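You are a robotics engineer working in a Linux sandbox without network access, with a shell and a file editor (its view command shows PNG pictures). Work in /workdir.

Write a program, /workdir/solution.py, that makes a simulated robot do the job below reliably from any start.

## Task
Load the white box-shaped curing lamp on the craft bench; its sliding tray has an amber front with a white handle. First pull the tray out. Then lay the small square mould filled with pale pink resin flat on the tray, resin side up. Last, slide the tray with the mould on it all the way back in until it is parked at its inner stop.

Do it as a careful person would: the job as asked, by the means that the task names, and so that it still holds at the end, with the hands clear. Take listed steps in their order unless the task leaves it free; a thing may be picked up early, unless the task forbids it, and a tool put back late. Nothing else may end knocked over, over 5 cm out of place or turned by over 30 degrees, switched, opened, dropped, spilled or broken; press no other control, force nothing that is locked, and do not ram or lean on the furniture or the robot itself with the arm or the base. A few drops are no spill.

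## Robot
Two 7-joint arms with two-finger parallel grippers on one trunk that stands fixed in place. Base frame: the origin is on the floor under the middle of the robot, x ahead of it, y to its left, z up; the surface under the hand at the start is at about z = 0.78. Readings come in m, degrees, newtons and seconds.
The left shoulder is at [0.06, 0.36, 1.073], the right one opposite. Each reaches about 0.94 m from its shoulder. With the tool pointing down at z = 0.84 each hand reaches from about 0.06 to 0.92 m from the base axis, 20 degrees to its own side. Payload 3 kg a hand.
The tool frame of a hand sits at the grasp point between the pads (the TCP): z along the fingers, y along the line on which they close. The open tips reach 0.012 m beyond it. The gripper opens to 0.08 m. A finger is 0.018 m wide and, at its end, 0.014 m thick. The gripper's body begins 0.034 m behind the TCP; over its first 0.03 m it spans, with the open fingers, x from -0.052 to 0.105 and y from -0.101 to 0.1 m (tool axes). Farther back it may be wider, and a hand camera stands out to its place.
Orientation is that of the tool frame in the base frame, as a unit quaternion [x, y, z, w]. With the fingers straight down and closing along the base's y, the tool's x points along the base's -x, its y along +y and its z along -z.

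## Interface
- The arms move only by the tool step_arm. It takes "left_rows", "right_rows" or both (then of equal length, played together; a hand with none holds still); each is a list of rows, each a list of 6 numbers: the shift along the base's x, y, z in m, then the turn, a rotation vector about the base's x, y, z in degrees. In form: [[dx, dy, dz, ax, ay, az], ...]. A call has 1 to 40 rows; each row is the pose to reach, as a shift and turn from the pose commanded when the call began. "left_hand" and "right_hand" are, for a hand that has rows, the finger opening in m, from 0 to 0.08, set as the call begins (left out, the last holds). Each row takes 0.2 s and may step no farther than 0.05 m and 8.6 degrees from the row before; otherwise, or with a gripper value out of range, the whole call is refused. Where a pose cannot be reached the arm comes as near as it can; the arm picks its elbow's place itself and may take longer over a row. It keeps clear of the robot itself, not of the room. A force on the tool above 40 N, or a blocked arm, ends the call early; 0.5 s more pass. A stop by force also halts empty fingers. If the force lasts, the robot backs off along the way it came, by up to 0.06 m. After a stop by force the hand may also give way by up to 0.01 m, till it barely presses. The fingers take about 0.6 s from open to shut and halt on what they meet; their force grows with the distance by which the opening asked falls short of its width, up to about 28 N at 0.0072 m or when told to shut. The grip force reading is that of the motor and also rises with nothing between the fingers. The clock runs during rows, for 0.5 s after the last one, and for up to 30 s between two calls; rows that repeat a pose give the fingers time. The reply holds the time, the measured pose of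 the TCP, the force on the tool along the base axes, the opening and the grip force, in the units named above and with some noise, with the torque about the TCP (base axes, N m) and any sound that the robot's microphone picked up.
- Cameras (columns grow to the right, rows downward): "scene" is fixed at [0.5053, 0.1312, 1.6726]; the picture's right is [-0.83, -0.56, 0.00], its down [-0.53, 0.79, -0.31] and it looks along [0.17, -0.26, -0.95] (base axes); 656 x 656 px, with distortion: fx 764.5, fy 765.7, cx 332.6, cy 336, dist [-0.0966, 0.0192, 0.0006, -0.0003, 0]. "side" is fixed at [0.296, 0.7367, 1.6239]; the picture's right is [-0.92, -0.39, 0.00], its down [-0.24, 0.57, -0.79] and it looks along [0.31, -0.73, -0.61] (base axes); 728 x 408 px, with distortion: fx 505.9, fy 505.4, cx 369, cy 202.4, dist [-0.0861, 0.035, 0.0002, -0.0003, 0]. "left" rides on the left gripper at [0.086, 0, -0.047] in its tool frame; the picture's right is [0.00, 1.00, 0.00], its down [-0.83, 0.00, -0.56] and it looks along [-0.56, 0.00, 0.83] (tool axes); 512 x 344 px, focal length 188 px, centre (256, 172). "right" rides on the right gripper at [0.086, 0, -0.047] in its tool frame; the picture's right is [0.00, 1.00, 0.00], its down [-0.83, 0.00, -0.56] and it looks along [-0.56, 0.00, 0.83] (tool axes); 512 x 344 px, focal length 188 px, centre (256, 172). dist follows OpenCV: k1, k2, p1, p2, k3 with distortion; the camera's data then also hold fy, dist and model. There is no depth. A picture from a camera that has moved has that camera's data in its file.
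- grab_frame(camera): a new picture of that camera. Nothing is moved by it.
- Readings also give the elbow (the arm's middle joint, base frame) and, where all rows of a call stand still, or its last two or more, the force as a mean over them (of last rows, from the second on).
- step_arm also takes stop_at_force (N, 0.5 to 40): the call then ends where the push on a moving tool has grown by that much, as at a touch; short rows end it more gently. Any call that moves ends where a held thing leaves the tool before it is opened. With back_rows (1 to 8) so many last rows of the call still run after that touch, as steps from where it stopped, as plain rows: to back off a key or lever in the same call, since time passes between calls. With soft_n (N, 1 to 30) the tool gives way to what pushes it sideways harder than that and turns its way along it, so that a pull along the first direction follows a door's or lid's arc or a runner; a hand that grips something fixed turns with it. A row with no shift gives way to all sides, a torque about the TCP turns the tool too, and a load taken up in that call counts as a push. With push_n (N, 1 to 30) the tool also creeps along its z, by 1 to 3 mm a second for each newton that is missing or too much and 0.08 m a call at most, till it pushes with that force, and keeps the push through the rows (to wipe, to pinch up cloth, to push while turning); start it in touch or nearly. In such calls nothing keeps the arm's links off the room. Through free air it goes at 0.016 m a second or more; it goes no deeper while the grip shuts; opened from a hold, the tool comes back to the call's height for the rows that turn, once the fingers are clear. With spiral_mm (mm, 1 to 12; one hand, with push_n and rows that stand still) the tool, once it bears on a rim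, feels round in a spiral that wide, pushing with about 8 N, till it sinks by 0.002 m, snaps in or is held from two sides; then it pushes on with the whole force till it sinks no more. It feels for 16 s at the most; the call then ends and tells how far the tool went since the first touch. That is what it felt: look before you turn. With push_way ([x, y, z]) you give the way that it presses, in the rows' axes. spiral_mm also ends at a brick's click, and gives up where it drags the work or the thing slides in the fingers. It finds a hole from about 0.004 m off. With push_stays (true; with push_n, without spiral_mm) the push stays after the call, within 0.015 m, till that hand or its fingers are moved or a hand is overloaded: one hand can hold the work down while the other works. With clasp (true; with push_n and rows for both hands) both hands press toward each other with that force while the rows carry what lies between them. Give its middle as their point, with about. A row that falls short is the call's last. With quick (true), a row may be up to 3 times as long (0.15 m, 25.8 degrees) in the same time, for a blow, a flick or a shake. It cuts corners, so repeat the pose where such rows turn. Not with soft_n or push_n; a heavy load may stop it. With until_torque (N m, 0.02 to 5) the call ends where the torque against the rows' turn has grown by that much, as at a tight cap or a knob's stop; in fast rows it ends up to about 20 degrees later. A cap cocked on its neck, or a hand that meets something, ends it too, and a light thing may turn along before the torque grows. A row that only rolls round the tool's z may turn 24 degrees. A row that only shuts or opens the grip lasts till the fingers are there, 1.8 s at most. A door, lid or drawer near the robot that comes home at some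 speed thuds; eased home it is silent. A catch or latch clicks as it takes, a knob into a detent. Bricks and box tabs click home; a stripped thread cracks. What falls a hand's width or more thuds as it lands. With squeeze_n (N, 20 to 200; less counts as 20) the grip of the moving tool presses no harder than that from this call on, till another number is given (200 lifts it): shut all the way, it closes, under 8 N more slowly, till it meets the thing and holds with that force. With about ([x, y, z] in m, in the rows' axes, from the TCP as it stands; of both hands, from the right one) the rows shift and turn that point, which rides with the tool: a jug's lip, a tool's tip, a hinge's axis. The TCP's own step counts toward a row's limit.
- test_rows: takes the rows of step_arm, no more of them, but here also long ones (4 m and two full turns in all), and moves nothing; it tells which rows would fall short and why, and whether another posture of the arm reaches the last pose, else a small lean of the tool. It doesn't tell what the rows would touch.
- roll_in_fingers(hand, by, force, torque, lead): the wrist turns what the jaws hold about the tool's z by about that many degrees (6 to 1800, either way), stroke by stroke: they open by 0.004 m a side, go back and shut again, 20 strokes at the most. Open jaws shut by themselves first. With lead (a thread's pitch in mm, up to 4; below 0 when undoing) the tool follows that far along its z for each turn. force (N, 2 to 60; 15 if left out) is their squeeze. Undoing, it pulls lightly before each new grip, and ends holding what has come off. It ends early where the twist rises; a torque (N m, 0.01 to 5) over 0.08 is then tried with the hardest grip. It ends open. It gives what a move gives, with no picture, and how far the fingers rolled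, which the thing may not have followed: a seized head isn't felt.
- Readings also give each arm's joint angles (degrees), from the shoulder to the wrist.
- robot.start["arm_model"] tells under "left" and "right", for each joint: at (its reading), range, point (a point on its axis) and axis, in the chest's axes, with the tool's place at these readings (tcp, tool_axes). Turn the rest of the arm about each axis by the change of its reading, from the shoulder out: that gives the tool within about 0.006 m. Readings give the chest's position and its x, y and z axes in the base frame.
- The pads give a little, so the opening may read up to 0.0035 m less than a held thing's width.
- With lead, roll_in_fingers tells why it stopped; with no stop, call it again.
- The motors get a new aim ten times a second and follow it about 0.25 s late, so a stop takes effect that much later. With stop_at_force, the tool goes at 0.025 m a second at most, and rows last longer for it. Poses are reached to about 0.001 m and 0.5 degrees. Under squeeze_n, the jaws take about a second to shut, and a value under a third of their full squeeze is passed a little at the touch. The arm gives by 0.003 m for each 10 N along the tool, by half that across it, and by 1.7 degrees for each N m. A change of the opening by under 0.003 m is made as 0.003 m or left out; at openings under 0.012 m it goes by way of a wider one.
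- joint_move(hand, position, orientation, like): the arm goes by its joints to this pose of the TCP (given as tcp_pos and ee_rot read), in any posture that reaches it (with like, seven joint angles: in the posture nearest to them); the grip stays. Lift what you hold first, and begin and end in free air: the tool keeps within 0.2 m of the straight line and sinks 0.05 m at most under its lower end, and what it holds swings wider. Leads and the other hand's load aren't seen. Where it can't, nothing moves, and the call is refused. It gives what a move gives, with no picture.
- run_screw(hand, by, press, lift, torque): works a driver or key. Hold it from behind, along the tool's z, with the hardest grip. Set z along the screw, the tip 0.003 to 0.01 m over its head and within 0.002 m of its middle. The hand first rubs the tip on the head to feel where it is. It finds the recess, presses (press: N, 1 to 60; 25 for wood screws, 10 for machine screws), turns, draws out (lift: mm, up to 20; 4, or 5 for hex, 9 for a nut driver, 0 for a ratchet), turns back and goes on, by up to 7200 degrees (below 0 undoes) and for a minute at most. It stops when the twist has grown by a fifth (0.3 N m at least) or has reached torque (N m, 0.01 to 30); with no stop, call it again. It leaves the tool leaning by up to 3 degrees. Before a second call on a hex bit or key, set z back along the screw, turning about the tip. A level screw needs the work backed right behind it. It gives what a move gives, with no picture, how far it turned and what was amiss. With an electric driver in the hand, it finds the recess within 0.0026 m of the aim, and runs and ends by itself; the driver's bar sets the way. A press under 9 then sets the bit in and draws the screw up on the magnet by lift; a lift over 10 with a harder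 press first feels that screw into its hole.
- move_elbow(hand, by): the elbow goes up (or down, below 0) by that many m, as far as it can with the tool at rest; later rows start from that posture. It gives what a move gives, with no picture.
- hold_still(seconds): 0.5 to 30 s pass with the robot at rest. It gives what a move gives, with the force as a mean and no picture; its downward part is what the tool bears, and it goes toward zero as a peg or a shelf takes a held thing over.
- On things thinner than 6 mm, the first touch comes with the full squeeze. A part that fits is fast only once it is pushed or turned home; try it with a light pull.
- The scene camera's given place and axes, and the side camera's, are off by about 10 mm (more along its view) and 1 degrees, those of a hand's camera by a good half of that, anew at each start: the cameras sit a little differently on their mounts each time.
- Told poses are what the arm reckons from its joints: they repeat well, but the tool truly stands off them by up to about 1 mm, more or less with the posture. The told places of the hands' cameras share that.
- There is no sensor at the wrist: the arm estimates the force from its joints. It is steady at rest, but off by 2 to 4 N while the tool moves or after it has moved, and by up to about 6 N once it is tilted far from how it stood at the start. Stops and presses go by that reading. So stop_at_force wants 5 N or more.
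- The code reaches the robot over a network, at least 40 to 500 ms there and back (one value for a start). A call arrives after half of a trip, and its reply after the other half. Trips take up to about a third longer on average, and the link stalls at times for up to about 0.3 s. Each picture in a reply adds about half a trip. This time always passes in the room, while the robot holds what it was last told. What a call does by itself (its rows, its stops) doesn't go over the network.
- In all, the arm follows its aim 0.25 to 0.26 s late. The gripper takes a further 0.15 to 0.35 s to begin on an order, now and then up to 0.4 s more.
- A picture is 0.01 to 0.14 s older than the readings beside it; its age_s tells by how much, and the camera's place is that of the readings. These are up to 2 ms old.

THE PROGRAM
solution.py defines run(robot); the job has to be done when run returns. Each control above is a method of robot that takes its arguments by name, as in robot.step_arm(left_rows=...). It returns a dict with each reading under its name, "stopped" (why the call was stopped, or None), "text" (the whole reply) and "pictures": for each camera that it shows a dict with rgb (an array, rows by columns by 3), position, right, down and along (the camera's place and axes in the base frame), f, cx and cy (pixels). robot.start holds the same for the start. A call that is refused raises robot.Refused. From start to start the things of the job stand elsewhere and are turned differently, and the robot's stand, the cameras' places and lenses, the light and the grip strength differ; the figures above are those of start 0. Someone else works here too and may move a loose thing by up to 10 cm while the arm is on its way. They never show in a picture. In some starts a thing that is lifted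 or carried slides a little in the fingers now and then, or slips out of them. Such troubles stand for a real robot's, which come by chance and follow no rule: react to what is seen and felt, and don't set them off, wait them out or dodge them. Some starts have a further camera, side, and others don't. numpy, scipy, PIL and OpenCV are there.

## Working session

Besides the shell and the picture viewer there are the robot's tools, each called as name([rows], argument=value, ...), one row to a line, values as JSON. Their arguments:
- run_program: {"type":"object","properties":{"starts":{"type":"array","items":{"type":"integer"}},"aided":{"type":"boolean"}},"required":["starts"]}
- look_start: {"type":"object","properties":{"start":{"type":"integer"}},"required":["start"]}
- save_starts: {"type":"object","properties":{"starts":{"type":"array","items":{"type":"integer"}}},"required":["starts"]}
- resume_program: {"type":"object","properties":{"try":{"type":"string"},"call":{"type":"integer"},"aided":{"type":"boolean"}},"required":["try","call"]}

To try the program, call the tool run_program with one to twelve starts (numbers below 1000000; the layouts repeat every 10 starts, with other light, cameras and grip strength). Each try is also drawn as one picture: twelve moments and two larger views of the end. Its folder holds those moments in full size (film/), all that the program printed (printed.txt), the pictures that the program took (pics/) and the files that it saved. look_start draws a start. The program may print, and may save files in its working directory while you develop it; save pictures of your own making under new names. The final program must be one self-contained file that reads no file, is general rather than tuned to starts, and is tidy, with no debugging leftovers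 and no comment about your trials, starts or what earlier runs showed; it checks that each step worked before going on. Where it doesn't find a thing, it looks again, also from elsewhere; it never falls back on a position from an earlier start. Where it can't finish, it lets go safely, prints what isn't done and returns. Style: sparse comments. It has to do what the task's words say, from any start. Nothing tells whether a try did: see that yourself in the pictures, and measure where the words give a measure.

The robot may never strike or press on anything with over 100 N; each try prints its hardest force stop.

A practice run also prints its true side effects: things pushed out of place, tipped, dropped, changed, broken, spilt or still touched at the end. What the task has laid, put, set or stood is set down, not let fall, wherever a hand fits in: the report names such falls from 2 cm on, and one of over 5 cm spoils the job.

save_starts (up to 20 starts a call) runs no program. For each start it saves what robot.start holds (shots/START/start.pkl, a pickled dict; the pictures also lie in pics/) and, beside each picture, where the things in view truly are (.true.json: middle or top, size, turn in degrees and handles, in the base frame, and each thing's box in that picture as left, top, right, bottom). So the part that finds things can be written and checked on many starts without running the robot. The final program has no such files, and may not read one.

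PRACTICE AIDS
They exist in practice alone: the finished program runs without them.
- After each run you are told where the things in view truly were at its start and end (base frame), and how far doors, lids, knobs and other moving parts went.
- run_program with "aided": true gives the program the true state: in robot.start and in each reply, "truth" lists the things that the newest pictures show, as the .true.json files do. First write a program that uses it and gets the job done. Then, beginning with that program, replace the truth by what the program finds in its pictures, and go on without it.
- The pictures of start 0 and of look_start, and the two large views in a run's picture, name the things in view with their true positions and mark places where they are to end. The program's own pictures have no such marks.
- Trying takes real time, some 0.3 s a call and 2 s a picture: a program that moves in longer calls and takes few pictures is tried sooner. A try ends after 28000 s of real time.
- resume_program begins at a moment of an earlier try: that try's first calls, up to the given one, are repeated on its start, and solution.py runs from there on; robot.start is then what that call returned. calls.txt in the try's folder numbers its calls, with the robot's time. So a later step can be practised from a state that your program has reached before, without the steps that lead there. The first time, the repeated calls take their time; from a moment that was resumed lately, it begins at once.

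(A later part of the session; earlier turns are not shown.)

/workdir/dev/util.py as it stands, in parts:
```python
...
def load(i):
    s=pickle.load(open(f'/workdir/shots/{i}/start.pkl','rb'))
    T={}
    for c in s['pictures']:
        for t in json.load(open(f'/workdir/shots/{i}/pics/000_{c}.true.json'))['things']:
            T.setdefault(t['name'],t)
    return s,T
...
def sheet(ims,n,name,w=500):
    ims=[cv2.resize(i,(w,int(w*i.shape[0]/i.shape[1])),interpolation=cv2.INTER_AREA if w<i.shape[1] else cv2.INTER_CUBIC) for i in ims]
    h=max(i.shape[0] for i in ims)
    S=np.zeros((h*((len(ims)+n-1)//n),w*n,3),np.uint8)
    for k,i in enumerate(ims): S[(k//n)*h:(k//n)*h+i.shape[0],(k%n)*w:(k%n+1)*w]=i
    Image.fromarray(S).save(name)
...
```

```bash
cd /workdir; cat dev/part2.py; echo ------; cat dev/debug.py; echo ------; cat dev/build.sh dev/exp.sh dev/exp_head.py
```

```text
class Trouble(Exception):
    """A step didn't work out."""


def attitude(tilt, yaw):
    """Fingers leaning forward by tilt degrees toward yaw, with the camera on the leading side."""
    s, c = np.sin(np.radians(tilt)), np.cos(np.radians(tilt))
    return Rot.from_euler('z', yaw) * Rot.from_matrix([[c, 0, s], [0, -1, 0], [s, 0, -c]])


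class Hand:
    def __init__(self, robot, side):
        self.robot, self.side = robot, side
        self.sign = 1 if side == 'left' else -1
        self.note(robot.start)

    def note(self, reply):
        self.pos = np.array(reply[self.side + '_tcp_pos'], float)
        self.rot = Rot.from_quat(reply[self.side + '_ee_rot'])
        self.gap = reply[self.side + '_finger_gap']

    def play(self, rows, grip=None, **options):
        options[self.side + '_rows'] = np.asarray(rows, float).tolist()
        if grip is not None:
            options[self.side + '_hand'] = grip
        reply = self.robot.step_arm(**options)
        self.note(reply)
        return reply['stopped']

    @staticmethod
    def rows(shift, turn=(0, 0, 0), step=0.04):
        count = int(np.clip(np.ceil(max(np.linalg.norm(shift) / step, np.linalg.norm(turn) / 7)), 1, 40))
        return np.outer(np.arange(1, count + 1) / count, np.r_[shift, turn])

    def rows_to(self, pos, rot=None, step=0.04):
        turn = np.zeros(3) if rot is None else (rot * self.rot.inv()).as_rotvec(degrees=True)
        return self.rows(pos - self.pos, turn, step)

    def shift(self, by, step=0.02, **options):
        return self.play(self.rows(by, step=step), **options)

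    def go(self, pos, rot=None, step=0.04, within=0.02, grip=None):
        for _ in range(3):
            stopped = self.play(self.rows_to(pos, rot, step), grip)
            if stopped:
                raise Trouble(stopped)
            miss = np.linalg.norm(pos - self.pos)
            if miss < within:
                return
        if miss > within + 0.002:
            raise Trouble('the hand fell short of its aim')

    def reaches(self, pos, rot):
        reply = self.robot.test_rows(**{self.side + '_rows': self.rows_to(pos, rot).tolist()})
        return 'every row' in reply['text']

    def grip(self, opening, **options):
        self.play(np.zeros((5, 6)), opening, **options)

    def look(self):
        return View(self.robot.grab_frame(camera=self.side)['pictures'][self.side], self)


def slab(lo, hi, spacing=0.006):
    axes = [np.linspace(a, b, int((b - a) / spacing) + 2) if b > a else [a] for a, b in zip(lo, hi)]
    return np.stack(np.meshgrid(*axes), -1).reshape(-1, 3)


# The low parts of the open gripper in tool axes: fingers, palm, motor box, camera.
GRIPPER = np.concatenate([
    slab([-0.009, 0.04, -0.034], [0.009, 0.054, 0.012]), slab([-0.009, -0.054, -0.034], [0.009, -0.04, 0.012]),
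    slab([-0.03, -0.1, -0.034], [0.03, 0.1, -0.034]), slab([-0.052, -0.05, -0.082], [-0.03, 0.05, -0.045]),
    slab([0.075, -0.03, -0.049], [0.091, 0.03, -0.049]),
])

# Tilts at which the hand fits between the tray's front and the lamp, each with the
# distance from the handle to the TCP that it needs.
SEATS = {20: 0.101, 25: 0.105, 30: 0.111, 35: 0.117}
MOULD_SEAT = 0.096
HANDLE_TILT = 40
LAMP_SPREAD = [0.02, 0.02, 0.002, 0.05]
MOULD_SPREAD = [0.02, 0.02, 0.0, 0.3]
MOULD_PARTS = [SHELL, RESIN, GLOSS]


class Job:
    def __init__(self, robot):
        self.robot = robot
        self.state = np.zeros(15)
        self.state[LAMP] = [0, 0, BENCH, 0]
        self.hand = None
        self.hint = None
        self.holding = None
        self.calibrated = False
        self.laid = False
        self.parked = False
        self.press = 0.002

    @property
    def yaw(self):
        return self.state[LAMP][3]

    @property
    def bench(self):
        return self.state[LAMP][2]

    @property
    def inward(self):
        return np.array([np.cos(self.yaw), np.sin(self.yaw), 0])

    def at_lamp(self, offset):
        return place(offset, self.state[LAMP])

    def at_handle(self, offset):
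        return self.at_lamp(HANDLE - [self.state[OPENING], 0, 0] + offset)

    def from_handle(self, point):
        """A point in lamp axes, measured from the bench under the handle."""
        return unplace(point, self.state[LAMP]) + [self.state[OPENING] - HANDLE[0], 0, 0]

    def fixed_views(self):
        for name in ('scene', 'side'):
            if name in self.robot.start['pictures']:
                yield View(self.robot.grab_frame(camera=name)['pictures'][name])

    def lookouts(self):
        for x in (0.6, 0.42):
            for y in (0.08, 0.33, -0.17):
                yield np.array([x, y * self.hand.sign, self.bench + 0.25])

    def prepare(self):
        """Picks the arm on the side of the work, parks the other and turns the camera forward."""
        views = [View(picture) for picture in self.robot.start['pictures'].values()]
        score, lamp = max((spot_lamp(view, self.state) for view in views), key=lambda found: found[0])
        moulds = [found for view in views for found in spot_moulds(view, self.state)]
        if moulds:
            self.hint = max(moulds, key=lambda found: found[0])[1]
        if score > 1.2:
            self.state[LAMP] = lamp
        middle = np.mean([self.state[LAMP][1]] + [self.hint[1]] * bool(moulds) if moulds else self.state[LAMP][1])
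        sides = ('left', 'right') if middle > 0.06 else ('right', 'left')
        hand, idle = (Hand(self.robot, side) for side in sides)
        idle.go(np.array([0.45, 0.42 * idle.sign, BENCH + 0.3]))
        hand.go(np.array([0.55, 0.25 * hand.sign, BENCH + 0.24]), attitude(0, hand.sign * np.pi / 2), grip=0.08)
        hand.go(np.array([0.55, 0.15 * hand.sign, BENCH + 0.24]), attitude(25, 0))
        self.hand = hand
        return score > 1.2

    def search_lamp(self):
        def views():
            yield from self.fixed_views()
            for spot in self.lookouts():
                self.hand.go(spot, attitude(42, 0))
                yield self.hand.look()
                yield from self.fixed_views()

        for view in views():
            score, pose = spot_lamp(view, self.state)
            if score > 1.2:
                self.state[LAMP] = pose
                return
        raise Trouble('the lamp was not found')

    def aim_camera(self, view):
        """The finger pads in the picture tell how the camera is shifted on its mount."""
        self.state[MOUNT] = 0
        shifts = slab([-0.014, -0.014, -0.03], [0.014, 0.014, 0.03], 0.002)
        self.state[:3] = shifts[view.best_shift(PADS, self.state, -shifts @ view.axes, 3.0)]
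        self.state = fit([view], PADS, self.state, spread(mount=[0.005] * 3 + [0.003] * 3), (4, 3))

    def survey_lamp(self):
        """Measures the lamp and the tray from above; returns that view."""
        for attempt in range(4):
            if attempt == 2:
                self.search_lamp()
            lift = 0.04 * (attempt % 2)
            self.rise_to(self.bench + 0.1)
            self.hand.go(self.at_lamp([-0.15, 0, 0.14 + lift]), attitude(42, self.yaw), grip=0.08)
            view = self.hand.look()
            if not self.calibrated:
                self.aim_camera(view)
            score, pose = spot_lamp(view, self.state)
            if score < 1.0:
                continue
            self.state[LAMP] = pose
            sigma = spread(lamp=[0.02, 0.02, 0.002 if self.calibrated else 0.01, 0.05])
            state = fit([view], BODY, self.state, sigma, (8, 8, 5, 3))
            state[OPENING] = 0
            outs = np.arange(0, TRAVEL + 0.008, 0.001)
            state[OPENING] = outs[view.best_shift(TRAY, state, -outs[:, None] * place([1, 0, 0], np.r_[0, 0, 0, state[9]]))]
            state = fit([view], BODY + TRAY, state, sigma + spread(opening=0.01), (4, 3, 2))
            if view.confirms(BODY, state) and view.confirms(TRAY, state, 0.4, 8):
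                self.state = state
                return view
        raise Trouble('the lamp could not be measured')

    def rise_to(self, z):
        if self.hand.pos[2] < z - 0.005:
            self.hand.shift([0, 0, z - self.hand.pos[2]])

    def hover_at_handle(self, overview=None):
        self.hand.go(self.at_handle([-0.03, 0, 0.04]), attitude(HANDLE_TILT, self.yaw), grip=0.08)
        view = self.hand.look()
        views, parts, prior = [view], BODY + TRAY, self.state.copy()
        sigma = spread(lamp=LAMP_SPREAD, opening=0.005)
        if overview is not None and not self.calibrated:
            views, parts, prior[MOUNT] = [view, overview], parts + PADS, 0
            sigma = spread([0.006, 0.006, 0.012] + [0.008] * 3, [0.02, 0.02, 0.01, 0.05], 0.005)
        state = fit(views, parts, self.state, sigma, (8, 5, 3, 2), prior)
        if not (view.confirms(GRIP, state, 0.5, 8) and view.confirms(BODY + TRAY, state, 0.5)):
            raise Trouble('the handle is not where it was')
        self.state, self.calibrated = state, True

    def follow_lamp(self, moved):
        """After the handle has gone outward by so much, sees how far the lamp came along."""
        view, state = self.hand.look(), self.state.copy()
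        state[OPENING] += moved
        drags = np.sign(moved) * np.arange(-0.002, abs(moved) + 0.002, 0.0005)
        drag = drags[view.best_shift(BODY, state, -drags[:, None] * self.inward)]
        state[LAMP][:3] -= drag * self.inward
        state[OPENING] -= drag
        state = fit([view], BODY + TRAY, state, spread(lamp=[0.005, 0.005, 0.001, 0.02], opening=0.005), (5, 3, 2))
        if not view.confirms(TRAY, state, 0.4, 8):
            raise Trouble('the handle slipped from the fingers')
        before, self.state = self.state[OPENING], state
        return moved - (state[OPENING] - before)

    def slide_tray(self, goal):
        hand = self.hand
        hand.go(self.at_handle([0.004, 0, 0.002]), attitude(HANDLE_TILT, self.yaw), 0.01, 0.0007)
        self.holding = 'handle'
        hand.grip(0.0, squeeze_n=200)
        if not 0.054 < hand.gap < 0.064:
            raise Trouble('the handle was missed')
        # The lamp is about as easy to drag as its tray, so bear on the handle to hold it on the bench.
        pressed, longest = 0.0, 0.015
        way = np.sign(goal - self.state[OPENING])
        for _ in range(12):
            left = way * (goal - self.state[OPENING])
            if left < 0.001:
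                break
            if pressed < self.press:
                hand.shift([0, 0, pressed - self.press], 0.001)
                pressed = self.press
            last = left < 0.008
            stroke = left + 0.0005 if last else min(longest, left - 0.004)
            start = hand.pos
            stopped = hand.shift(-way * stroke * self.inward, 0.001 if last else 0.003)
            if stopped or hand.gap < 0.05:
                raise Trouble(stopped or 'the handle slipped from the fingers')
            drag = way * self.follow_lamp((start - hand.pos) @ self.inward)
            if drag > max(0.002, 0.25 * stroke):
                if self.press > 0.005 or (last and left < 0.004):
                    break
                self.press, longest = self.press + 0.001, 0.01
            else:
                longest = 0.03
        if goal == 0:
            hand.shift(0.0015 * self.inward, 0.0005)
        hand.shift([0, 0, pressed], 0.001)
        self.let_go()

    def let_go(self):
        if self.holding == 'handle':
            self.hand.grip(0.08)
            self.hand.shift([0, 0, 0.04] - 0.03 * self.inward)
        elif self.holding == 'mould':
            self.hand.grip(0.07)
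            self.hand.shift([0, 0, 0.055], 0.015)
        self.holding = None

    def on_tray(self, pose):
        x, y, _ = self.from_handle(pose[:3])
        return 0.03 < x < 0.15 and abs(y) < 0.05

    def measure_mould(self, view, pose, reaches=(8, 5, 3, 2)):
        """The mould's fitted pose if its square outline is there, and whether resin shows in it."""
        state = self.state.copy()
        state[MOULD] = pose
        shells = [SHELL._replace(channel='light')] if self.on_tray(pose) else [SHELL]
        state = fit([view], shells + [RESIN, GLOSS], state, spread(mould=MOULD_SPREAD), reaches)
        if not view.confirms(shells, state, 0.55):
            return None, False
        return state[MOULD], view.confirms([RESIN], state, 0.5, 8) or view.confirms([GLOSS], state, 0.6, 8)

    def mould_on_tray(self, view):
        """The pose of the mould if the view shows it lying flat on the tray, resin up."""
        state = self.state.copy()
        state[MOULD] = np.r_[self.at_handle([0.085, 0, BED_Z - HANDLE[2]]), self.yaw]
        shifts = slab([-0.045, -0.045, 0], [0.045, 0.045, 0], 0.0015)
        state[MOULD][:3] += shifts[view.best_shift([RESIN], state, shifts)]
        state = fit([view], [RESIN], state, spread(mould=[0.01, 0.01, 0, 0]), (3, 2))
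        shell, options = [SHELL._replace(channel='light')], []
        for turn in np.radians(np.arange(-45, 45, 5)):
            state[MOULD][3] = self.yaw + turn
            options.append((view.support(shell, state)[0], state[MOULD].copy()))
        pose, resin = self.measure_mould(view, max(options, key=lambda option: option[0])[1], (3, 2))
        return pose if resin else None

    def check_tray(self, overview):
        pose = self.mould_on_tray(overview)
        for offset, tilt in (([-0.03, 0, 0.06], 38), ([0.03, 0, 0.075], 32)):
            if pose is None:
                self.hand.go(self.at_handle(offset), attitude(tilt, self.yaw))
                pose = self.mould_on_tray(self.hand.look())
        return pose

    def find_mould(self):
        def spots():
            if self.hint is not None:
                yield np.r_[self.hint[:2] - 0.05 * self.inward[:2], self.bench + 0.17]
            for view in self.fixed_views():
                for _, pose in spot_moulds(view, self.state)[:1]:
                    yield np.r_[pose[:2] - 0.03 * self.inward[:2], self.bench + 0.21]
            yield from self.lookouts()

        rot = attitude(28, self.yaw)
        self.rise_to(self.bench + 0.13)
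        for spot in spots():
            if not self.hand.reaches(spot, rot):
                continue
            self.hand.go(spot, rot, grip=0.08)
            view = self.hand.look()
            for score, rough in spot_moulds(view, self.state, spot[:2] - 0.3, spot[:2] + 0.3)[:3]:
                pose, resin = self.measure_mould(view, rough, (4, 3, 2))
                if score > 0.7 and pose is not None and resin:
                    self.hint = pose
                    return pose
        raise Trouble('the mould was not found')

    def fits_in(self, pos, rot, margin=0.003):
        """Whether the open gripper can come straight down to this pose, past the lamp and the tray."""
        x, y, z = unplace(pos + rot.apply(GRIPPER), self.state[LAMP]).T
        out = self.state[OPENING]
        for near, far, half, top in ((0, 0.15, 0.09, 0.087), (-0.007 - out, -0.003 - out, 0.074, 0.057),
                                     (-0.034 - out, -0.006 - out, 0.03, 0.035)):
            if ((x > near - margin) & (x < far + margin) & (abs(y) < half + margin) & (z < top + margin)).any():
                return False
        return True

    @staticmethod
    def grasp_point(pose, tilt, yaw, lead):
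        t = np.radians(tilt)
        return pose[:3] + [lead * np.cos(yaw), lead * np.sin(yaw), 0.012 * np.cos(t) + 0.009 * np.sin(t) + 0.002]

    def plan_grasp(self, pose):
        """Tilt, yaw and the TCP's lead over the mould's middle, for a grasp that also suits the tray."""
        hand = self.hand
        square = (pose[3] - self.yaw + np.pi / 4) % (np.pi / 2) - np.pi / 4
        turns = sorted(square + np.radians([-90, 0, 90]), key=lambda turn: abs(turn - 0.15 * hand.sign))
        for turn in turns[:2]:
            for tilt, seat in SEATS.items():
                yaw, lead = self.yaw + turn, min(0.008, seat - MOULD_SEAT)
                grasp, rot = self.grasp_point(pose, tilt, yaw, lead), attitude(tilt, yaw)
                seated = self.at_lamp([HANDLE[0] - TRAVEL + seat + 0.004, 0, 0.025])
                if (self.fits_in(grasp, rot) and hand.reaches(seated, attitude(tilt, self.yaw))
                        and hand.reaches(grasp, rot)):
                    return tilt, yaw, lead
        return None

    def pick_mould(self, pose, tilt, yaw, lead):
        hand = self.hand
        for back, height in ((0.05, 0.07), (0.0, 0.03), (0.0, 0.03), (0.0, 0.03)):
            yaw += (pose[3] - yaw + np.pi / 4) % (np.pi / 2) - np.pi / 4
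            hand.go(self.grasp_point(pose, tilt, yaw, lead - back) + [0, 0, height], attitude(tilt, yaw), grip=0.08)
            before, (pose, _) = pose, self.measure_mould(hand.look(), pose)
            if pose is None:
                raise Trouble('the mould is not where it was')
            self.hint = pose
            if not back and np.linalg.norm(pose[:2] - before[:2]) < 0.003:
                break
        yaw += (pose[3] - yaw + np.pi / 4) % (np.pi / 2) - np.pi / 4
        grasp = self.grasp_point(pose, tilt, yaw, lead)
        hand.go(grasp + [0, 0, 0.014], attitude(tilt, yaw), 0.008)
        self.lower_to(grasp)
        if hand.pos[2] > grasp[2] + 0.003:
            raise Trouble('the fingers met something above the mould')
        self.holding = 'mould'
        hand.grip(0.0, squeeze_n=20)
        if not 0.042 < hand.gap < 0.053:
            raise Trouble('the mould was missed')
        self.in_hand = unplace(np.r_[hand.pos[:2] - lead * np.array([np.cos(yaw), np.sin(yaw)]), pose[2]],
                               np.r_[hand.pos, yaw])

    def lower_to(self, pos):
        return self.hand.play(self.hand.rows_to(pos, step=0.002), stop_at_force=6)

    def carry(self, offset, tilt, step):
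        """Takes the mould to a place given from the bench under the handle, keeping it level."""
        self.hand.go(self.at_handle(np.array(offset) - [0, 0, HANDLE[2]] - self.in_hand), attitude(tilt, self.yaw), step)
        if self.hand.gap < 0.04:
            raise Trouble('the mould slipped from the fingers')

    def lay_mould(self, tilt):
        hand, seat = self.hand, SEATS[tilt] + self.in_hand[0]
        high = 0.068
        if self.from_handle(hand.pos)[0] < -0.05:
            hand.go(hand.pos + [0, 0, 0.02], step=0.007)
            self.carry([-0.065, 0, 0.02], tilt, 0.02)
            self.carry([-0.04, 0, high], tilt, 0.015)
        else:
            hand.go(np.r_[hand.pos[:2], self.bench + high - self.in_hand[2]], step=0.01)
            self.carry([-0.04, 0, high], tilt, 0.02)
        view = hand.look()
        state = fit([view], BODY + TRAY, self.state, spread(lamp=[0.01, 0.01, 0.001, 0.02]))
        if not view.confirms(TRAY, state, 0.4):
            raise Trouble('the tray is not where it was')
        self.state = state
        self.carry([seat, 0, high], tilt, 0.02)
        self.carry([seat, 0, BED_Z + 0.012], tilt, 0.008)
        self.lower_to(self.at_handle([seat, 0, BED_Z - 0.001 - HANDLE[2]] - self.in_hand))
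        self.hint = None
        self.let_go()

    def set_down(self):
        """Lowers a mould that is still held onto what lies under it."""
        hand = self.hand
        if self.holding == 'mould' and 0.042 < hand.gap < 0.053 and hasattr(self, 'in_hand'):
            if self.from_handle(hand.pos)[0] > -0.045 and hand.pos[2] > self.bench + 0.07:
                hand.shift((-0.07 - self.from_handle(hand.pos)[0]) * self.inward)
            self.lower_to(np.r_[hand.pos[:2], self.bench - 0.001 - self.in_hand[2]])
        if self.holding == 'mould':
            self.hint = np.r_[hand.pos, 0]
        self.let_go()

    def advance(self):
        """Looks at the lamp and does the next step that is open."""
        overview = self.survey_lamp()
        if self.state[OPENING] > TRAVEL - 0.03:
            self.laid = self.tried and self.check_tray(overview) is not None
        if self.laid:
            self.hover_at_handle()
            if self.state[OPENING] > 0.001:
                self.slide_tray(0.0)
                self.hover_at_handle()
            self.parked = self.state[OPENING] < 0.0012
        elif self.state[OPENING] < TRAVEL - 0.006:
            self.hover_at_handle(overview)
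            self.slide_tray(TRAVEL - 0.001)
        else:
            pose = self.find_mould()
            grasp = self.plan_grasp(pose)
            if grasp is None:
                raise Trouble('the mould is out of reach')
            self.tried = True
            self.pick_mould(pose, *grasp)
            self.lay_mould(grasp[0])

    def withdraw(self):
        self.rise_to(self.bench + 0.12)
        self.hand.shift([0, 0, 0.08] - 0.12 * self.inward, 0.04)

    def run(self):
        self.tried = False
        if not self.prepare():
            self.search_lamp()
        for _ in range(14):
            try:
                self.advance()
            except Trouble as trouble:
                print('Trying again:', trouble)
                self.set_down()
            if self.parked:
                break
        self.withdraw()


def run(robot):
    job = Job(robot)
    job.run()
    print('Done.' if job.parked else 'Not done.')
------


import pickle, sys, traceback
np.set_printoptions(precision=4, suppress=True, linewidth=200)
_run = run
def run(robot):
    log = open('log.txt', 'w'); shots = []; truth = {}; jobs = []
    def say(*a): print(*a, file=log, flush=True)
    def note(r):
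        for t in r.get('truth') or []: truth[t['name']] = t
    def brief():
        m, t, l = truth.get('filled resin mould'), truth.get('curing tray'), truth.get('uv lamp')
        return ' '.join([f"M{m['centre']} {m['yaw']} t{m['tilt']}" if m else '', f"T{t['now']} {t['handles'][0]}" if t else '', f"L{l['centre']} {l['yaw']}" if l else ''])
    note(robot.start)
    class R:
        start = robot.start; Refused = robot.Refused
        def step_arm(s, **k):
            r = robot.step_arm(**k); note(r); h = 'left' if 'left_rows' in k else 'right'
            say(r['clock'], [f.name for f in traceback.extract_stack()[:-1] if f.name not in ('play', 'go', 'shift')][-1], r[h + '_tcp_pos'], 'F', r[h + '_force'], 'g', r[h + '_finger_gap'], brief(), r['stopped'] or '', *[x for x in r['text'].split('\n') if 'sound' in x or 'heard' in x])
            s.last = r; return r
        def test_rows(s, **k):
            r = robot.test_rows(**k); say('  test', r['text'][:60]); return r
        def grab_frame(s, camera):
            r = robot.grab_frame(camera=camera); note(r); j = jobs[0]
            tag = [f.name for f in traceback.extract_stack()[:-1] if f.name != 'look'][-1]
            shots.append(dict(cam=camera, tag=tag, pic=r['pictures'][camera], state={k: v for k, v in s.last.items() if k not in ('pictures', 'truth')}, truth=dict(truth), est=j.state.copy()))
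            say('  shot', len(shots) - 1, tag, camera); return r
    init = Job.__init__
    def spy(self, r): init(self, r); jobs.append(self)
    Job.__init__ = spy
    def wrap(name):
        f = getattr(Job, name)
        def g(self, *a, **k):
            try: r = f(self, *a, **k)
            except Trouble as e: say('  TROUBLE', name, e); raise
            s = self.state
            say('  >', name, '' if isinstance(r, View) or r is None else r, *(() if 'mould' in name or 'grasp' in name else ('H', self.at_handle([0, 0, 0]), 'yaw %.2f open %.1f' % (np.degrees(s[9]), 1000 * s[10]), 'mount', (s[:6] * [1e3, 1e3, 1e3, 57.3, 57.3, 57.3]).round(1) if name in ('hover_at_handle', 'survey_lamp') else '')))
            return r
        setattr(Job, name, g)
    for n in ('survey_lamp', 'hover_at_handle', 'follow_lamp', 'measure_mould', 'mould_on_tray', 'plan_grasp', 'check_held'):
        if hasattr(Job, n): wrap(n)
    try: _run(R())
    finally: pickle.dump(shots, open('shots.pkl', 'wb'))
------
#!/bin/bash
cd /workdir/dev
if [ "$1" = debug ]; then cat part1.py part2.py debug.py > ../solution.py; else cat part1.py part2.py > ../solution.py; fi
python3 -c "import sys; sys.path.insert(0,'/workdir'); import solution" && wc -l ../solution.py
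#!/bin/bash
cd /workdir/dev; cat part1.py part2.py exp_head.py - > ../solution.py


import traceback
np.set_printoptions(precision=4, suppress=True, linewidth=200)
class Spy:
    def __init__(s, robot):
        s.r = robot; s.start = robot.start; s.Refused = robot.Refused; s.T = {}; s.note(robot.start); s.log = open('log.txt', 'w')
    def note(s, r):
        for t in r.get('truth') or []: s.T[t['name']] = t
        return r
    def step_arm(s, **k): s.last = s.note(s.r.step_arm(**k)); return s.last
    def test_rows(s, **k): return s.r.test_rows(**k)
    def grab_frame(s, **k): return s.note(s.r.grab_frame(**k))
    def say(s, *a): print(*a, file=s.log, flush=True)
    def show(s, tag, h='right'):
        t, l, r = s.T['curing tray'], s.T['uv lamp'], s.last
        s.say('%-16s tray %6.1f hz %.3f' % (tag, 1000 * t['now'], t['handles'][0][2]), 'L', l['centre'], l['yaw'], 't', l['tilt'], 'z %.4f' % r[h + '_tcp_pos'][2], 'pitch %.1f' % np.degrees(np.arccos(-Rot.from_quat(r[h + '_ee_rot']).as_matrix()[2, 2])), 'F', r[h + '_force'], 'Ty', r[h + '_torque'][1], 'g', r[h + '_finger_gap'], r[h + '_finger_force'], r['stopped'] or '')
def begin(robot):
    s = Spy(robot); j = Job(s); j.prepare(); j.hover_at_handle(j.survey_lamp()); return s, j
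def take(s, j, dx=0.004, dz=0.002, tilt=40):
    j.hand.go(j.at_handle([dx, 0, dz]), attitude(tilt, j.yaw), 0.01, 0.0007); j.holding = 'handle'; j.hand.grip(0.0, squeeze_n=200); s.show('grip')
```

```bash
cd /workdir; ls runs; cat runs/009_start28/log.txt | cut -c1-220; tail -40 solution.py
```

```text
002_start0
003_start0
004_start0
004_start1
005_start1
005_start10
005_start11
005_start12
005_start2
005_start3
005_start4
005_start5
005_start6
005_start7
005_start8
005_start9
006_start12
006_start3
006_start5
006_start9
007_start20
007_start23
008_start21
008_start22
008_start24
008_start25
008_start26
008_start27
008_start28
008_start29
009_start28
grip             tray   -0.0 hz 0.810 L [0.985, -0.05, 0.822] -90.0 t 0 z 0.8139 pitch 39.9 F [0.2, -2.0, 0.0] Ty 0.15 g 0.0592 30.9 
adj 3 0.0        tray   -0.0 hz 0.810 L [0.985, -0.05, 0.822] -90.0 t 0 z 0.8138 pitch 40.1 F [-1.7, -3.1, 4.3] Ty 0.13 g 0.0592 31.1 
adj 3 0.0        tray   -0.0 hz 0.810 L [0.985, -0.05, 0.822] -90.0 t 0 z 0.8138 pitch 40.3 F [-5.4, -4.8, 9.1] Ty 0.1 g 0.0592 31.3 
adj 2 0.0        tray   -0.0 hz 0.810 L [0.985, -0.05, 0.822] -90.0 t 0 z 0.8137 pitch 40.3 F [-5.9, -5.4, 10.2] Ty 0.07 g 0.0592 31.2 
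stroke 15        tray   12.7 hz 0.810 L [0.985, -0.05, 0.822] -90.0 t 0 z 0.8137 pitch 40.6 F [4.3, -5.0, 8.3] Ty 0.0 g 0.0592 31.2 
stroke 15        tray   27.8 hz 0.810 L [0.985, -0.05, 0.822] -90.0 t 0 z 0.8137 pitch 40.6 F [3.4, -4.7, 7.5] Ty -0.29 g 0.0592 30.9 
stroke 15        tray   42.1 hz 0.810 L [0.985, -0.05, 0.822] -90.0 t 0 z 0.8131 pitch 40.6 F [5.2, -4.3, 9.3] Ty -0.04 g 0.0592 30.7 
stroke 15        tray   56.4 hz 0.808 L [0.983, -0.05, 0.824] -90.0 t 2 z 0.8113 pitch 40.3 F [4.4, -2.0, 6.0] Ty -0.12 g 0.0588 30.8 
adj 0 2.0        tray   56.7 hz 0.808 L [0.983, -0.051, 0.823] -91.0 t 1 z 0.8114 pitch 38.3 F [1.2, -2.7, 8.0] Ty -0.26 g 0.0588 30.4 
adj 0 2.0        tray   56.8 hz 0.808 L [0.983, -0.051, 0.823] -91.0 t 1 z 0.8116 pitch 36.3 F [1.6, -3.9, 7.8] Ty -0.14 g 0.0588 30.5 
stroke 15        tray   71.3 hz 0.807 L [0.982, -0.051, 0.824] -91.0 t 2 z 0.8105 pitch 36.4 F [5.2, -2.9, 6.6] Ty 0.21 g 0.0588 30.6 
stroke 15        tray   86.1 hz 0.806 L [0.982, -0.051, 0.824] -91.0 t 2 z 0.8097 pitch 36.4 F [4.8, -2.3, 5.2] Ty -0.09 g 0.0588 30.6 
adj 0 2.0        tray   86.3 hz 0.807 L [0.982, -0.051, 0.824] -91.0 t 2 z 0.8105 pitch 34.6 F [2.1, -2.1, 5.2] Ty -0.13 g 0.0588 30.4 
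stroke 10        tray   95.6 hz 0.806 L [0.982, -0.051, 0.824] -91.0 t 2 z 0.8097 pitch 34.3 F [3.8, -1.7, 2.8] Ty -0.11 g 0.0588 29.7 
stroke 10        tray  105.7 hz 0.805 L [0.981, -0.051, 0.824] -91.0 t 2 z 0.8090 pitch 34.2 F [3.9, -2.3, 4.7] Ty -0.02 g 0.0588 30.3 
stroke -10       tray   98.1 hz 0.806 L [0.982, -0.051, 0.824] -91.0 t 2 z 0.8099 pitch 34.1 F [-3.7, -2.8, 5.7] Ty -0.33 g 0.0588 30.2 
stroke -10       tray   88.3 hz 0.806 L [0.982, -0.051, 0.824] -91.0 t 2 z 0.8100 pitch 34.2 F [-7.8, -2.5, 6.1] Ty -0.37 g 0.0588 30.2 
adj 0 2.0        tray   88.2 hz 0.807 L [0.982, -0.051, 0.824] -91.0 t 2 z 0.8109 pitch 32.5 F [-5.4, -2.5, 7.2] Ty -0.25 g 0.0588 30.4 
adj 1 0.0        tray   87.9 hz 0.805 L [0.981, -0.051, 0.825] -91.0 t 2 z 0.8093 pitch 32.5 F [-5.9, -2.8, 6.9] Ty -0.24 g 0.0588 30.5 
stroke 10        tray   95.5 hz 0.805 L [0.981, -0.051, 0.825] -91.0 t 2 z 0.8085 pitch 32.4 F [5.3, -0.6, 4.6] Ty 0.15 g 0.0588 30.1 
stroke 10        tray  105.2 hz 0.804 L [0.981, -0.051, 0.825] -91.0 t 2 z 0.8080 pitch 32.3 F [4.3, -2.1, 2.9] Ty -0.07 g 0.0588 29.9 
stroke -10       tray   97.5 hz 0.805 L [0.981, -0.051, 0.825] -91.0 t 2 z 0.8087 pitch 32.3 F [-3.6, -1.5, 4.0] Ty -0.1 g 0.0588 29.6 
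stroke -10       tray   87.8 hz 0.805 L [0.981, -0.051, 0.825] -91.0 t 2 z 0.8086 pitch 32.3 F [-7.0, -3.2, 6.6] Ty -0.33 g 0.0588 30.2 
stroke -15       tray   72.7 hz 0.806 L [0.981, -0.051, 0.825] -91.0 t 2 z 0.8101 pitch 32.3 F [-6.7, -4.7, 7.4] Ty -0.15 g 0.0588 29.8 
stroke -15       tray   58.1 hz 0.808 L [0.982, -0.051, 0.824] -91.0 t 2 z 0.8111 pitch 32.4 F [-5.7, -3.9, 7.6] Ty -0.28 g 0.0588 30.2 
stroke -15       tray   42.8 hz 0.810 L [0.983, -0.051, 0.822] -91.0 t 0 z 0.8134 pitch 32.5 F [-5.9, -4.8, 11.8] Ty -0.04 g 0.0588 30.6 
stroke -15       tray   27.8 hz 0.810 L [0.983, -0.051, 0.822] -91.0 t 0 z 0.8130 pitch 32.5 F [-3.7, -3.1, 11.6] Ty -0.06 g 0.0588 30.1 
stroke -15       tray   12.4 hz 0.810 L [0.983, -0.051, 0.822] -91.0 t 0 z 0.8130 pitch 32.5 F [-6.7, -5.5, 10.7] Ty -0.25 g 0.0588 30.0 
    print('Done.' if job.parked else 'Not done.')


import traceback
np.set_printoptions(precision=4, suppress=True, linewidth=200)
class Spy:
    def __init__(s, robot):
        s.r = robot; s.start = robot.start; s.Refused = robot.Refused; s.T = {}; s.note(robot.start); s.log = open('log.txt', 'w')
    def note(s, r):
        for t in r.get('truth') or []: s.T[t['name']] = t
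        return r
    def step_arm(s, **k): s.last = s.note(s.r.step_arm(**k)); return s.last
    def test_rows(s, **k): return s.r.test_rows(**k)
    def grab_frame(s, **k): return s.note(s.r.grab_frame(**k))
    def say(s, *a): print(*a, file=s.log, flush=True)
    def show(s, tag, h='right'):
        t, l, r = s.T['curing tray'], s.T['uv lamp'], s.last
        s.say('%-16s tray %6.1f hz %.3f' % (tag, 1000 * t['now'], t['handles'][0][2]), 'L', l['centre'], l['yaw'], 't', l['tilt'], 'z %.4f' % r[h + '_tcp_pos'][2], 'pitch %.1f' % np.degrees(np.arccos(-Rot.from_quat(r[h + '_ee_rot']).as_matrix()[2, 2])), 'F', r[h + '_force'], 'Ty', r[h + '_torque'][1], 'g', r[h + '_finger_gap'], r[h + '_finger_force'], r['stopped'] or '')
def begin(robot):
    s = Spy(robot); j = Job(s); j.prepare(); j.hover_at_handle(j.survey_lamp()); return s, j
def take(s, j, dx=0.004, dz=0.002, tilt=40):
    j.hand.go(j.at_handle([dx, 0, dz]), attitude(tilt, j.yaw), 0.01, 0.0007); j.holding = 'handle'; j.hand.grip(0.0, squeeze_n=200); s.show('grip')
def run(robot):
    s, j = begin(robot); h = j.hand
    take(s, j, dz=0.004)
    def adj(dz, p):
        h.play([[0, 0, -dz * k / 3, 0, p * k / 3, 0] for k in (1, 2, 3)]); s.show('adj %.0f %.1f' % (dz * 1000, p))
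    def st(d, step=0.003):
        h.shift(-d * j.inward, step); s.show('stroke %.0f' % (d * 1000))
    adj(0.003, 0); adj(0.003, 0); adj(0.002, 0)
    for k in range(4): st(0.015)
    adj(0, 2); adj(0, 2)
    for k in range(2): st(0.015)
    adj(0, 2)
    st(0.01); st(0.01)
    st(-0.01); st(-0.01)
    adj(0, 2); adj(0.001, 0)
    st(0.01); st(0.01); st(-0.01, 0.001); st(-0.01, 0.006)
    for k in range(5): st(-0.015)
    j.let_go()
```

```bash
cd /workdir; cat dev/util.py; ls shots/0 shots/0/pics; python3 - <<'E'
import json
for k in range(10):
    t=json.load(open(f'/workdir/shots/{k}/pics/000_scene.true.json'))
    t=t if isinstance(t,list) else t.get('things',t)
    print(k,' | '.join(f"{x['name'][:14]} {x.get('centre',x.get('top'))[:2]} {x.get('yaw')} h{x.get('size',[0,0,0])[2]}" for x in t if x['name']!='curing tray'))
E
```

```text
import pickle, json, numpy as np, cv2
from PIL import Image
np.set_printoptions(precision=4,suppress=True,linewidth=160)
def load(i):
    s=pickle.load(open(f'/workdir/shots/{i}/start.pkl','rb'))
    T={}
    for c in s['pictures']:
        for t in json.load(open(f'/workdir/shots/{i}/pics/000_{c}.true.json'))['things']:
            T.setdefault(t['name'],t)
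    return s,T
def proj(c,P):
    P=np.asarray(P,float); d=P-np.asarray(c['position'])
    x=d@np.asarray(c['right']);y=d@np.asarray(c['down']);z=d@np.asarray(c['along'])
    x=x/z;y=y/z
    if c.get('dist') is not None:
        k1,k2,p1,p2,k3=c['dist'];r=x*x+y*y;g=1+k1*r+k2*r*r+k3*r**3
        x,y=x*g+2*p1*x*y+p2*(r+2*x*x),y*g+p1*(r+2*y*y)+2*p2*x*y
    return np.stack([c['f']*x+c['cx'],c.get('fy',c['f'])*y+c['cy']],-1)
def sheet(ims,n,name,w=500):
    ims=[cv2.resize(i,(w,int(w*i.shape[0]/i.shape[1])),interpolation=cv2.INTER_AREA if w<i.shape[1] else cv2.INTER_CUBIC) for i in ims]
    h=max(i.shape[0] for i in ims)
    S=np.zeros((h*((len(ims)+n-1)//n),w*n,3),np.uint8)
    for k,i in enumerate(ims): S[(k//n)*h:(k//n)*h+i.shape[0],(k%n)*w:(k%n+1)*w]=i
    Image.fromarray(S).save(name)
def crop(im,uv,r):
    return cv2.getRectSubPix(im,(2*r,2*r),(float(uv[0]),float(uv[1])))
def ray(c,uv):
    uv=np.asarray(uv,float)
    x=(uv[...,0]-c['cx'])/c['f'];y=(uv[...,1]-c['cy'])/c['f']
    return x[...,None]*c['right']+y[...,None]*c['down']+c['along']
def ortho(c,origin,ax,ay,w,h,res):
    u,v=np.meshgrid(np.arange(w)*res,np.arange(h)*res)
    P=np.asarray(origin)+u[...,None]*np.asarray(ax)+v[...,None]*np.asarray(ay)
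    m=proj(c,P).astype(np.float32)
    return cv2.remap(c['rgb'],m[...,0],m[...,1],cv2.INTER_CUBIC)
def grid(im,step):
    im=im.copy()
    for k in range(0,im.shape[1],step): im[:,k]=im[:,k]//2+np.array([0,127,0],np.uint8)
    for k in range(0,im.shape[0],step): im[k]=im[k]//2+np.array([0,127,0],np.uint8)
    return im
class FakeHand:
    def __init__(s,st,side='right'):
        from scipy.spatial.transform import Rotation as Rot
        s.pos=np.array(st[side+'_tcp_pos']);s.rot=Rot.from_quat(st[side+'_ee_rot']);s.gap=st[side+'_finger_gap']
def overlay(v,parts,st,z=2):
    im=cv2.resize(v.picture['rgb'],None,fx=z,fy=z,interpolation=cv2.INTER_CUBIC)
    for e in v.outlines(parts,st):
        off,f=v.snap(e,4);ok=f&(abs(off)<1.5)
        for p,k in zip(e.pixels,ok): cv2.circle(im,tuple(np.round((p*z+(z-1)/2)*8).astype(int)),9,(0,255,0) if k else (255,0,0),-1,cv2.LINE_AA,3)
    return im
shots/0:
pics
start.pkl

shots/0/pics:
000_left.json
000_left.png
000_left.true.json
000_right.json
000_right.png
000_right.true.json
000_scene.json
000_scene.png
000_scene.true.json
000_side.json
000_side.png
000_side.true.json
0 filled resin m [0.625, -0.04] -98.0 h0.011 | rubber stamp [0.695, -0.36] -112.0 h0.064 | brooch [0.692, -0.27] -90.0 h0.01 | bangle [0.74, -0.2] -90.0 h0.012 | heart bead boa [0.702, 0.175] -76.0 h0.005 | ink pad [0.78, -0.38] -81.0 h0.014 | label roll [0.688, 0.32] -90.0 h0.05 | label roll [0.738, 0.268] -90.0 h0.05 | fish bead boar [0.722, 0.075] -109.0 h0.005 | order card [0.74, -0.5] -90.0 h0.001 | heat press hea [0.832, 0.176] None h0 | ultrasonic cle [0.864, -0.328] None h0 | spent label ro [0.698, 0.388] -90.0 h0.05 | calculator cle [0.689, -0.616] None h0 | heat press swi [0.824, 0.315] None h0
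1 filled resin m [0.574, -0.22] -136.0 h0.011 | brooch [0.642, -0.32] -90.0 h0.01 | rubber stamp [0.645, -0.41] -112.0 h0.064 | bangle [0.69, -0.25] -90.0 h0.012 | label roll [0.638, 0.27] -90.0 h0.05 | heart bead boa [0.652, 0.125] -76.0 h0.005 | ink pad [0.73, -0.43] -81.0 h0.014 | label roll [0.688, 0.218] -90.0 h0.05 | ultrasonic cle [0.814, -0.378] None h0 | spent label ro [0.648, 0.338] -90.0 h0.05 | fish bead boar [0.672, 0.025] -109.0 h0.005 | heat press hea [0.782, 0.126] None h0 | order card [0.69, -0.55] -90.0 h0.001 | heat press swi [0.774, 0.265] None h0 | ultrasonic cle [0.894, -0.35] None h0Traceback (most recent call last):
  File "<stdin>", line 5, in <module>
  File "<stdin>", line 5, in <genexpr>
IndexError: list index out of range
```

```bash
cd /workdir; python3 - <<'E'
import cv2, numpy as np
ims=[cv2.resize(cv2.imread(f'shots/{k}/pics/000_scene.png'),(380,380),interpolation=cv2.INTER_AREA) for k in range(10)]
cv2.imwrite('/tmp/lay.png',np.vstack([np.hstack(ims[:5]),np.hstack(ims[5:])]))
E
```

```text
(no output)
```

View /tmp/lay.png

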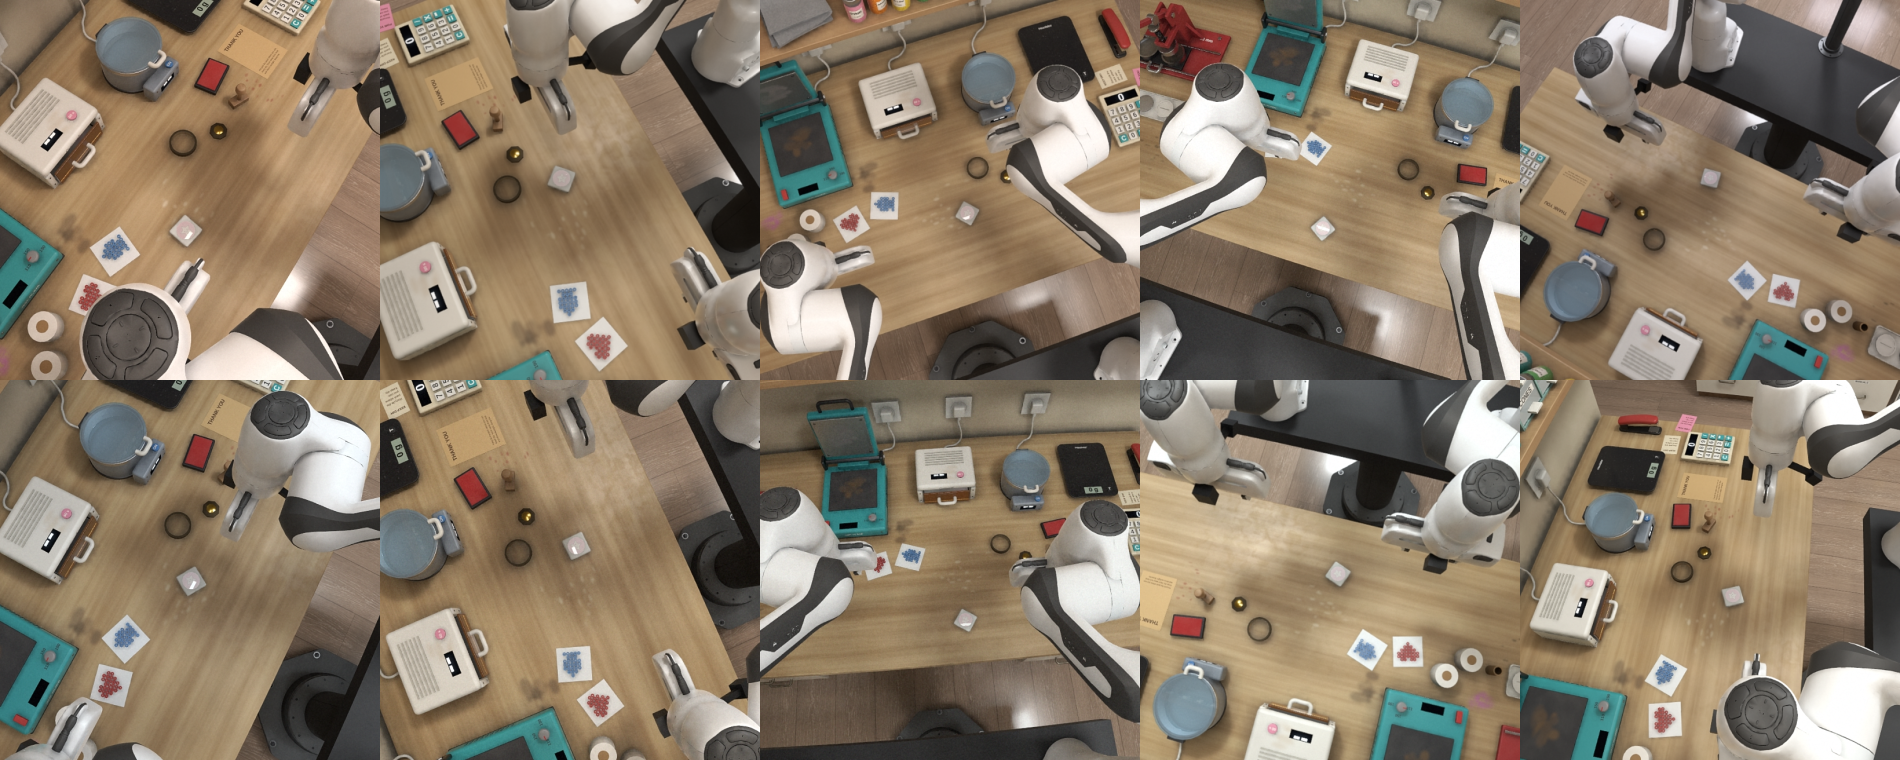

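```bash
cd /workdir; grep -n "shot\|mould_on_tray\|TROUBLE" runs/008_start22/log.txt | cut -c1-140 | tr '\n' ';'; python3 - <<'E'
import sys; sys.path.insert(0,'dev')
from util import *
S=pickle.load(open('runs/008_start22/shots.pkl','rb'))
tags=[s['tag'] for s in S]; print(list(enumerate(tags)))
k=[i for i,t in enumerate(tags) if t=='lay_mould'][0]
sv=[i for i,t in enumerate(tags) if t=='survey_lamp']
hv=[i for i,t in enumerate(tags) if t=='hover_at_handle' and i>k]
sheet([S[i]['pic']['rgb'] for i in (sv[1],k,sv[-1],hv[0])],2,'/tmp/a.png',900)
print(S[hv[0]]['truth']['curing tray'])
E
```

```text
5:  shot 0 survey_lamp right;7:  shot 1 survey_lamp right;10:  shot 2 hover_at_handle right;16:  shot 3 follow_lamp right;19:  shot 4 follow_lamp right;22:  shot 5 follow_lamp right;25:  shot 6 follow_lamp right;28:  shot 7 follow_lamp right;31:  shot 8 follow_lamp right;38:  shot 9 survey_lamp right;42:  shot 10 find_mould right;48:  shot 11 pick_mould right;51:  shot 12 pick_mould right;59:  shot 13 lay_mould right;67:  shot 14 survey_lamp right;70:  > mould_on_tray [ 0.8143 -0.0014  0.7888  0.0128];72:  shot 15 hover_at_handle right;79:  shot 16 follow_lamp right;82:  shot 17 follow_lamp right;85:  shot 18 follow_lamp right;88:  shot 19 follow_lamp right;91:  shot 20 follow_lamp right;94:  shot 21 follow_lamp right;101:  shot 22 hover_at_handle right;[(0, 'survey_lamp'), (1, 'survey_lamp'), (2, 'hover_at_handle'), (3, 'follow_lamp'), (4, 'follow_lamp'), (5, 'follow_lamp'), (6, 'follow_lamp'), (7, 'follow_lamp'), (8, 'follow_lamp'), (9, 'survey_lamp'), (10, 'find_mould'), (11, 'pick_mould'), (12, 'pick_mould'), (13, 'lay_mould'), (14, 'survey_lamp'), (15, 'hover_at_handle'), (16, 'follow_lamp'), (17, 'follow_lamp'), (18, 'follow_lamp'), (19, 'follow_lamp'), (20, 'follow_lamp'),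 (21, 'follow_lamp'), (22, 'hover_at_handle')]
{'name': 'curing tray', 'centre': [0.779, -0.001, 0.797], 'handles': [[0.716, -0.001, 0.81]], 'moves': 'slides', 'axis': [-1.0, 0.0, 0.0], 'now': 0.1146, 'shut_open': [0.0, 0.115]}
```

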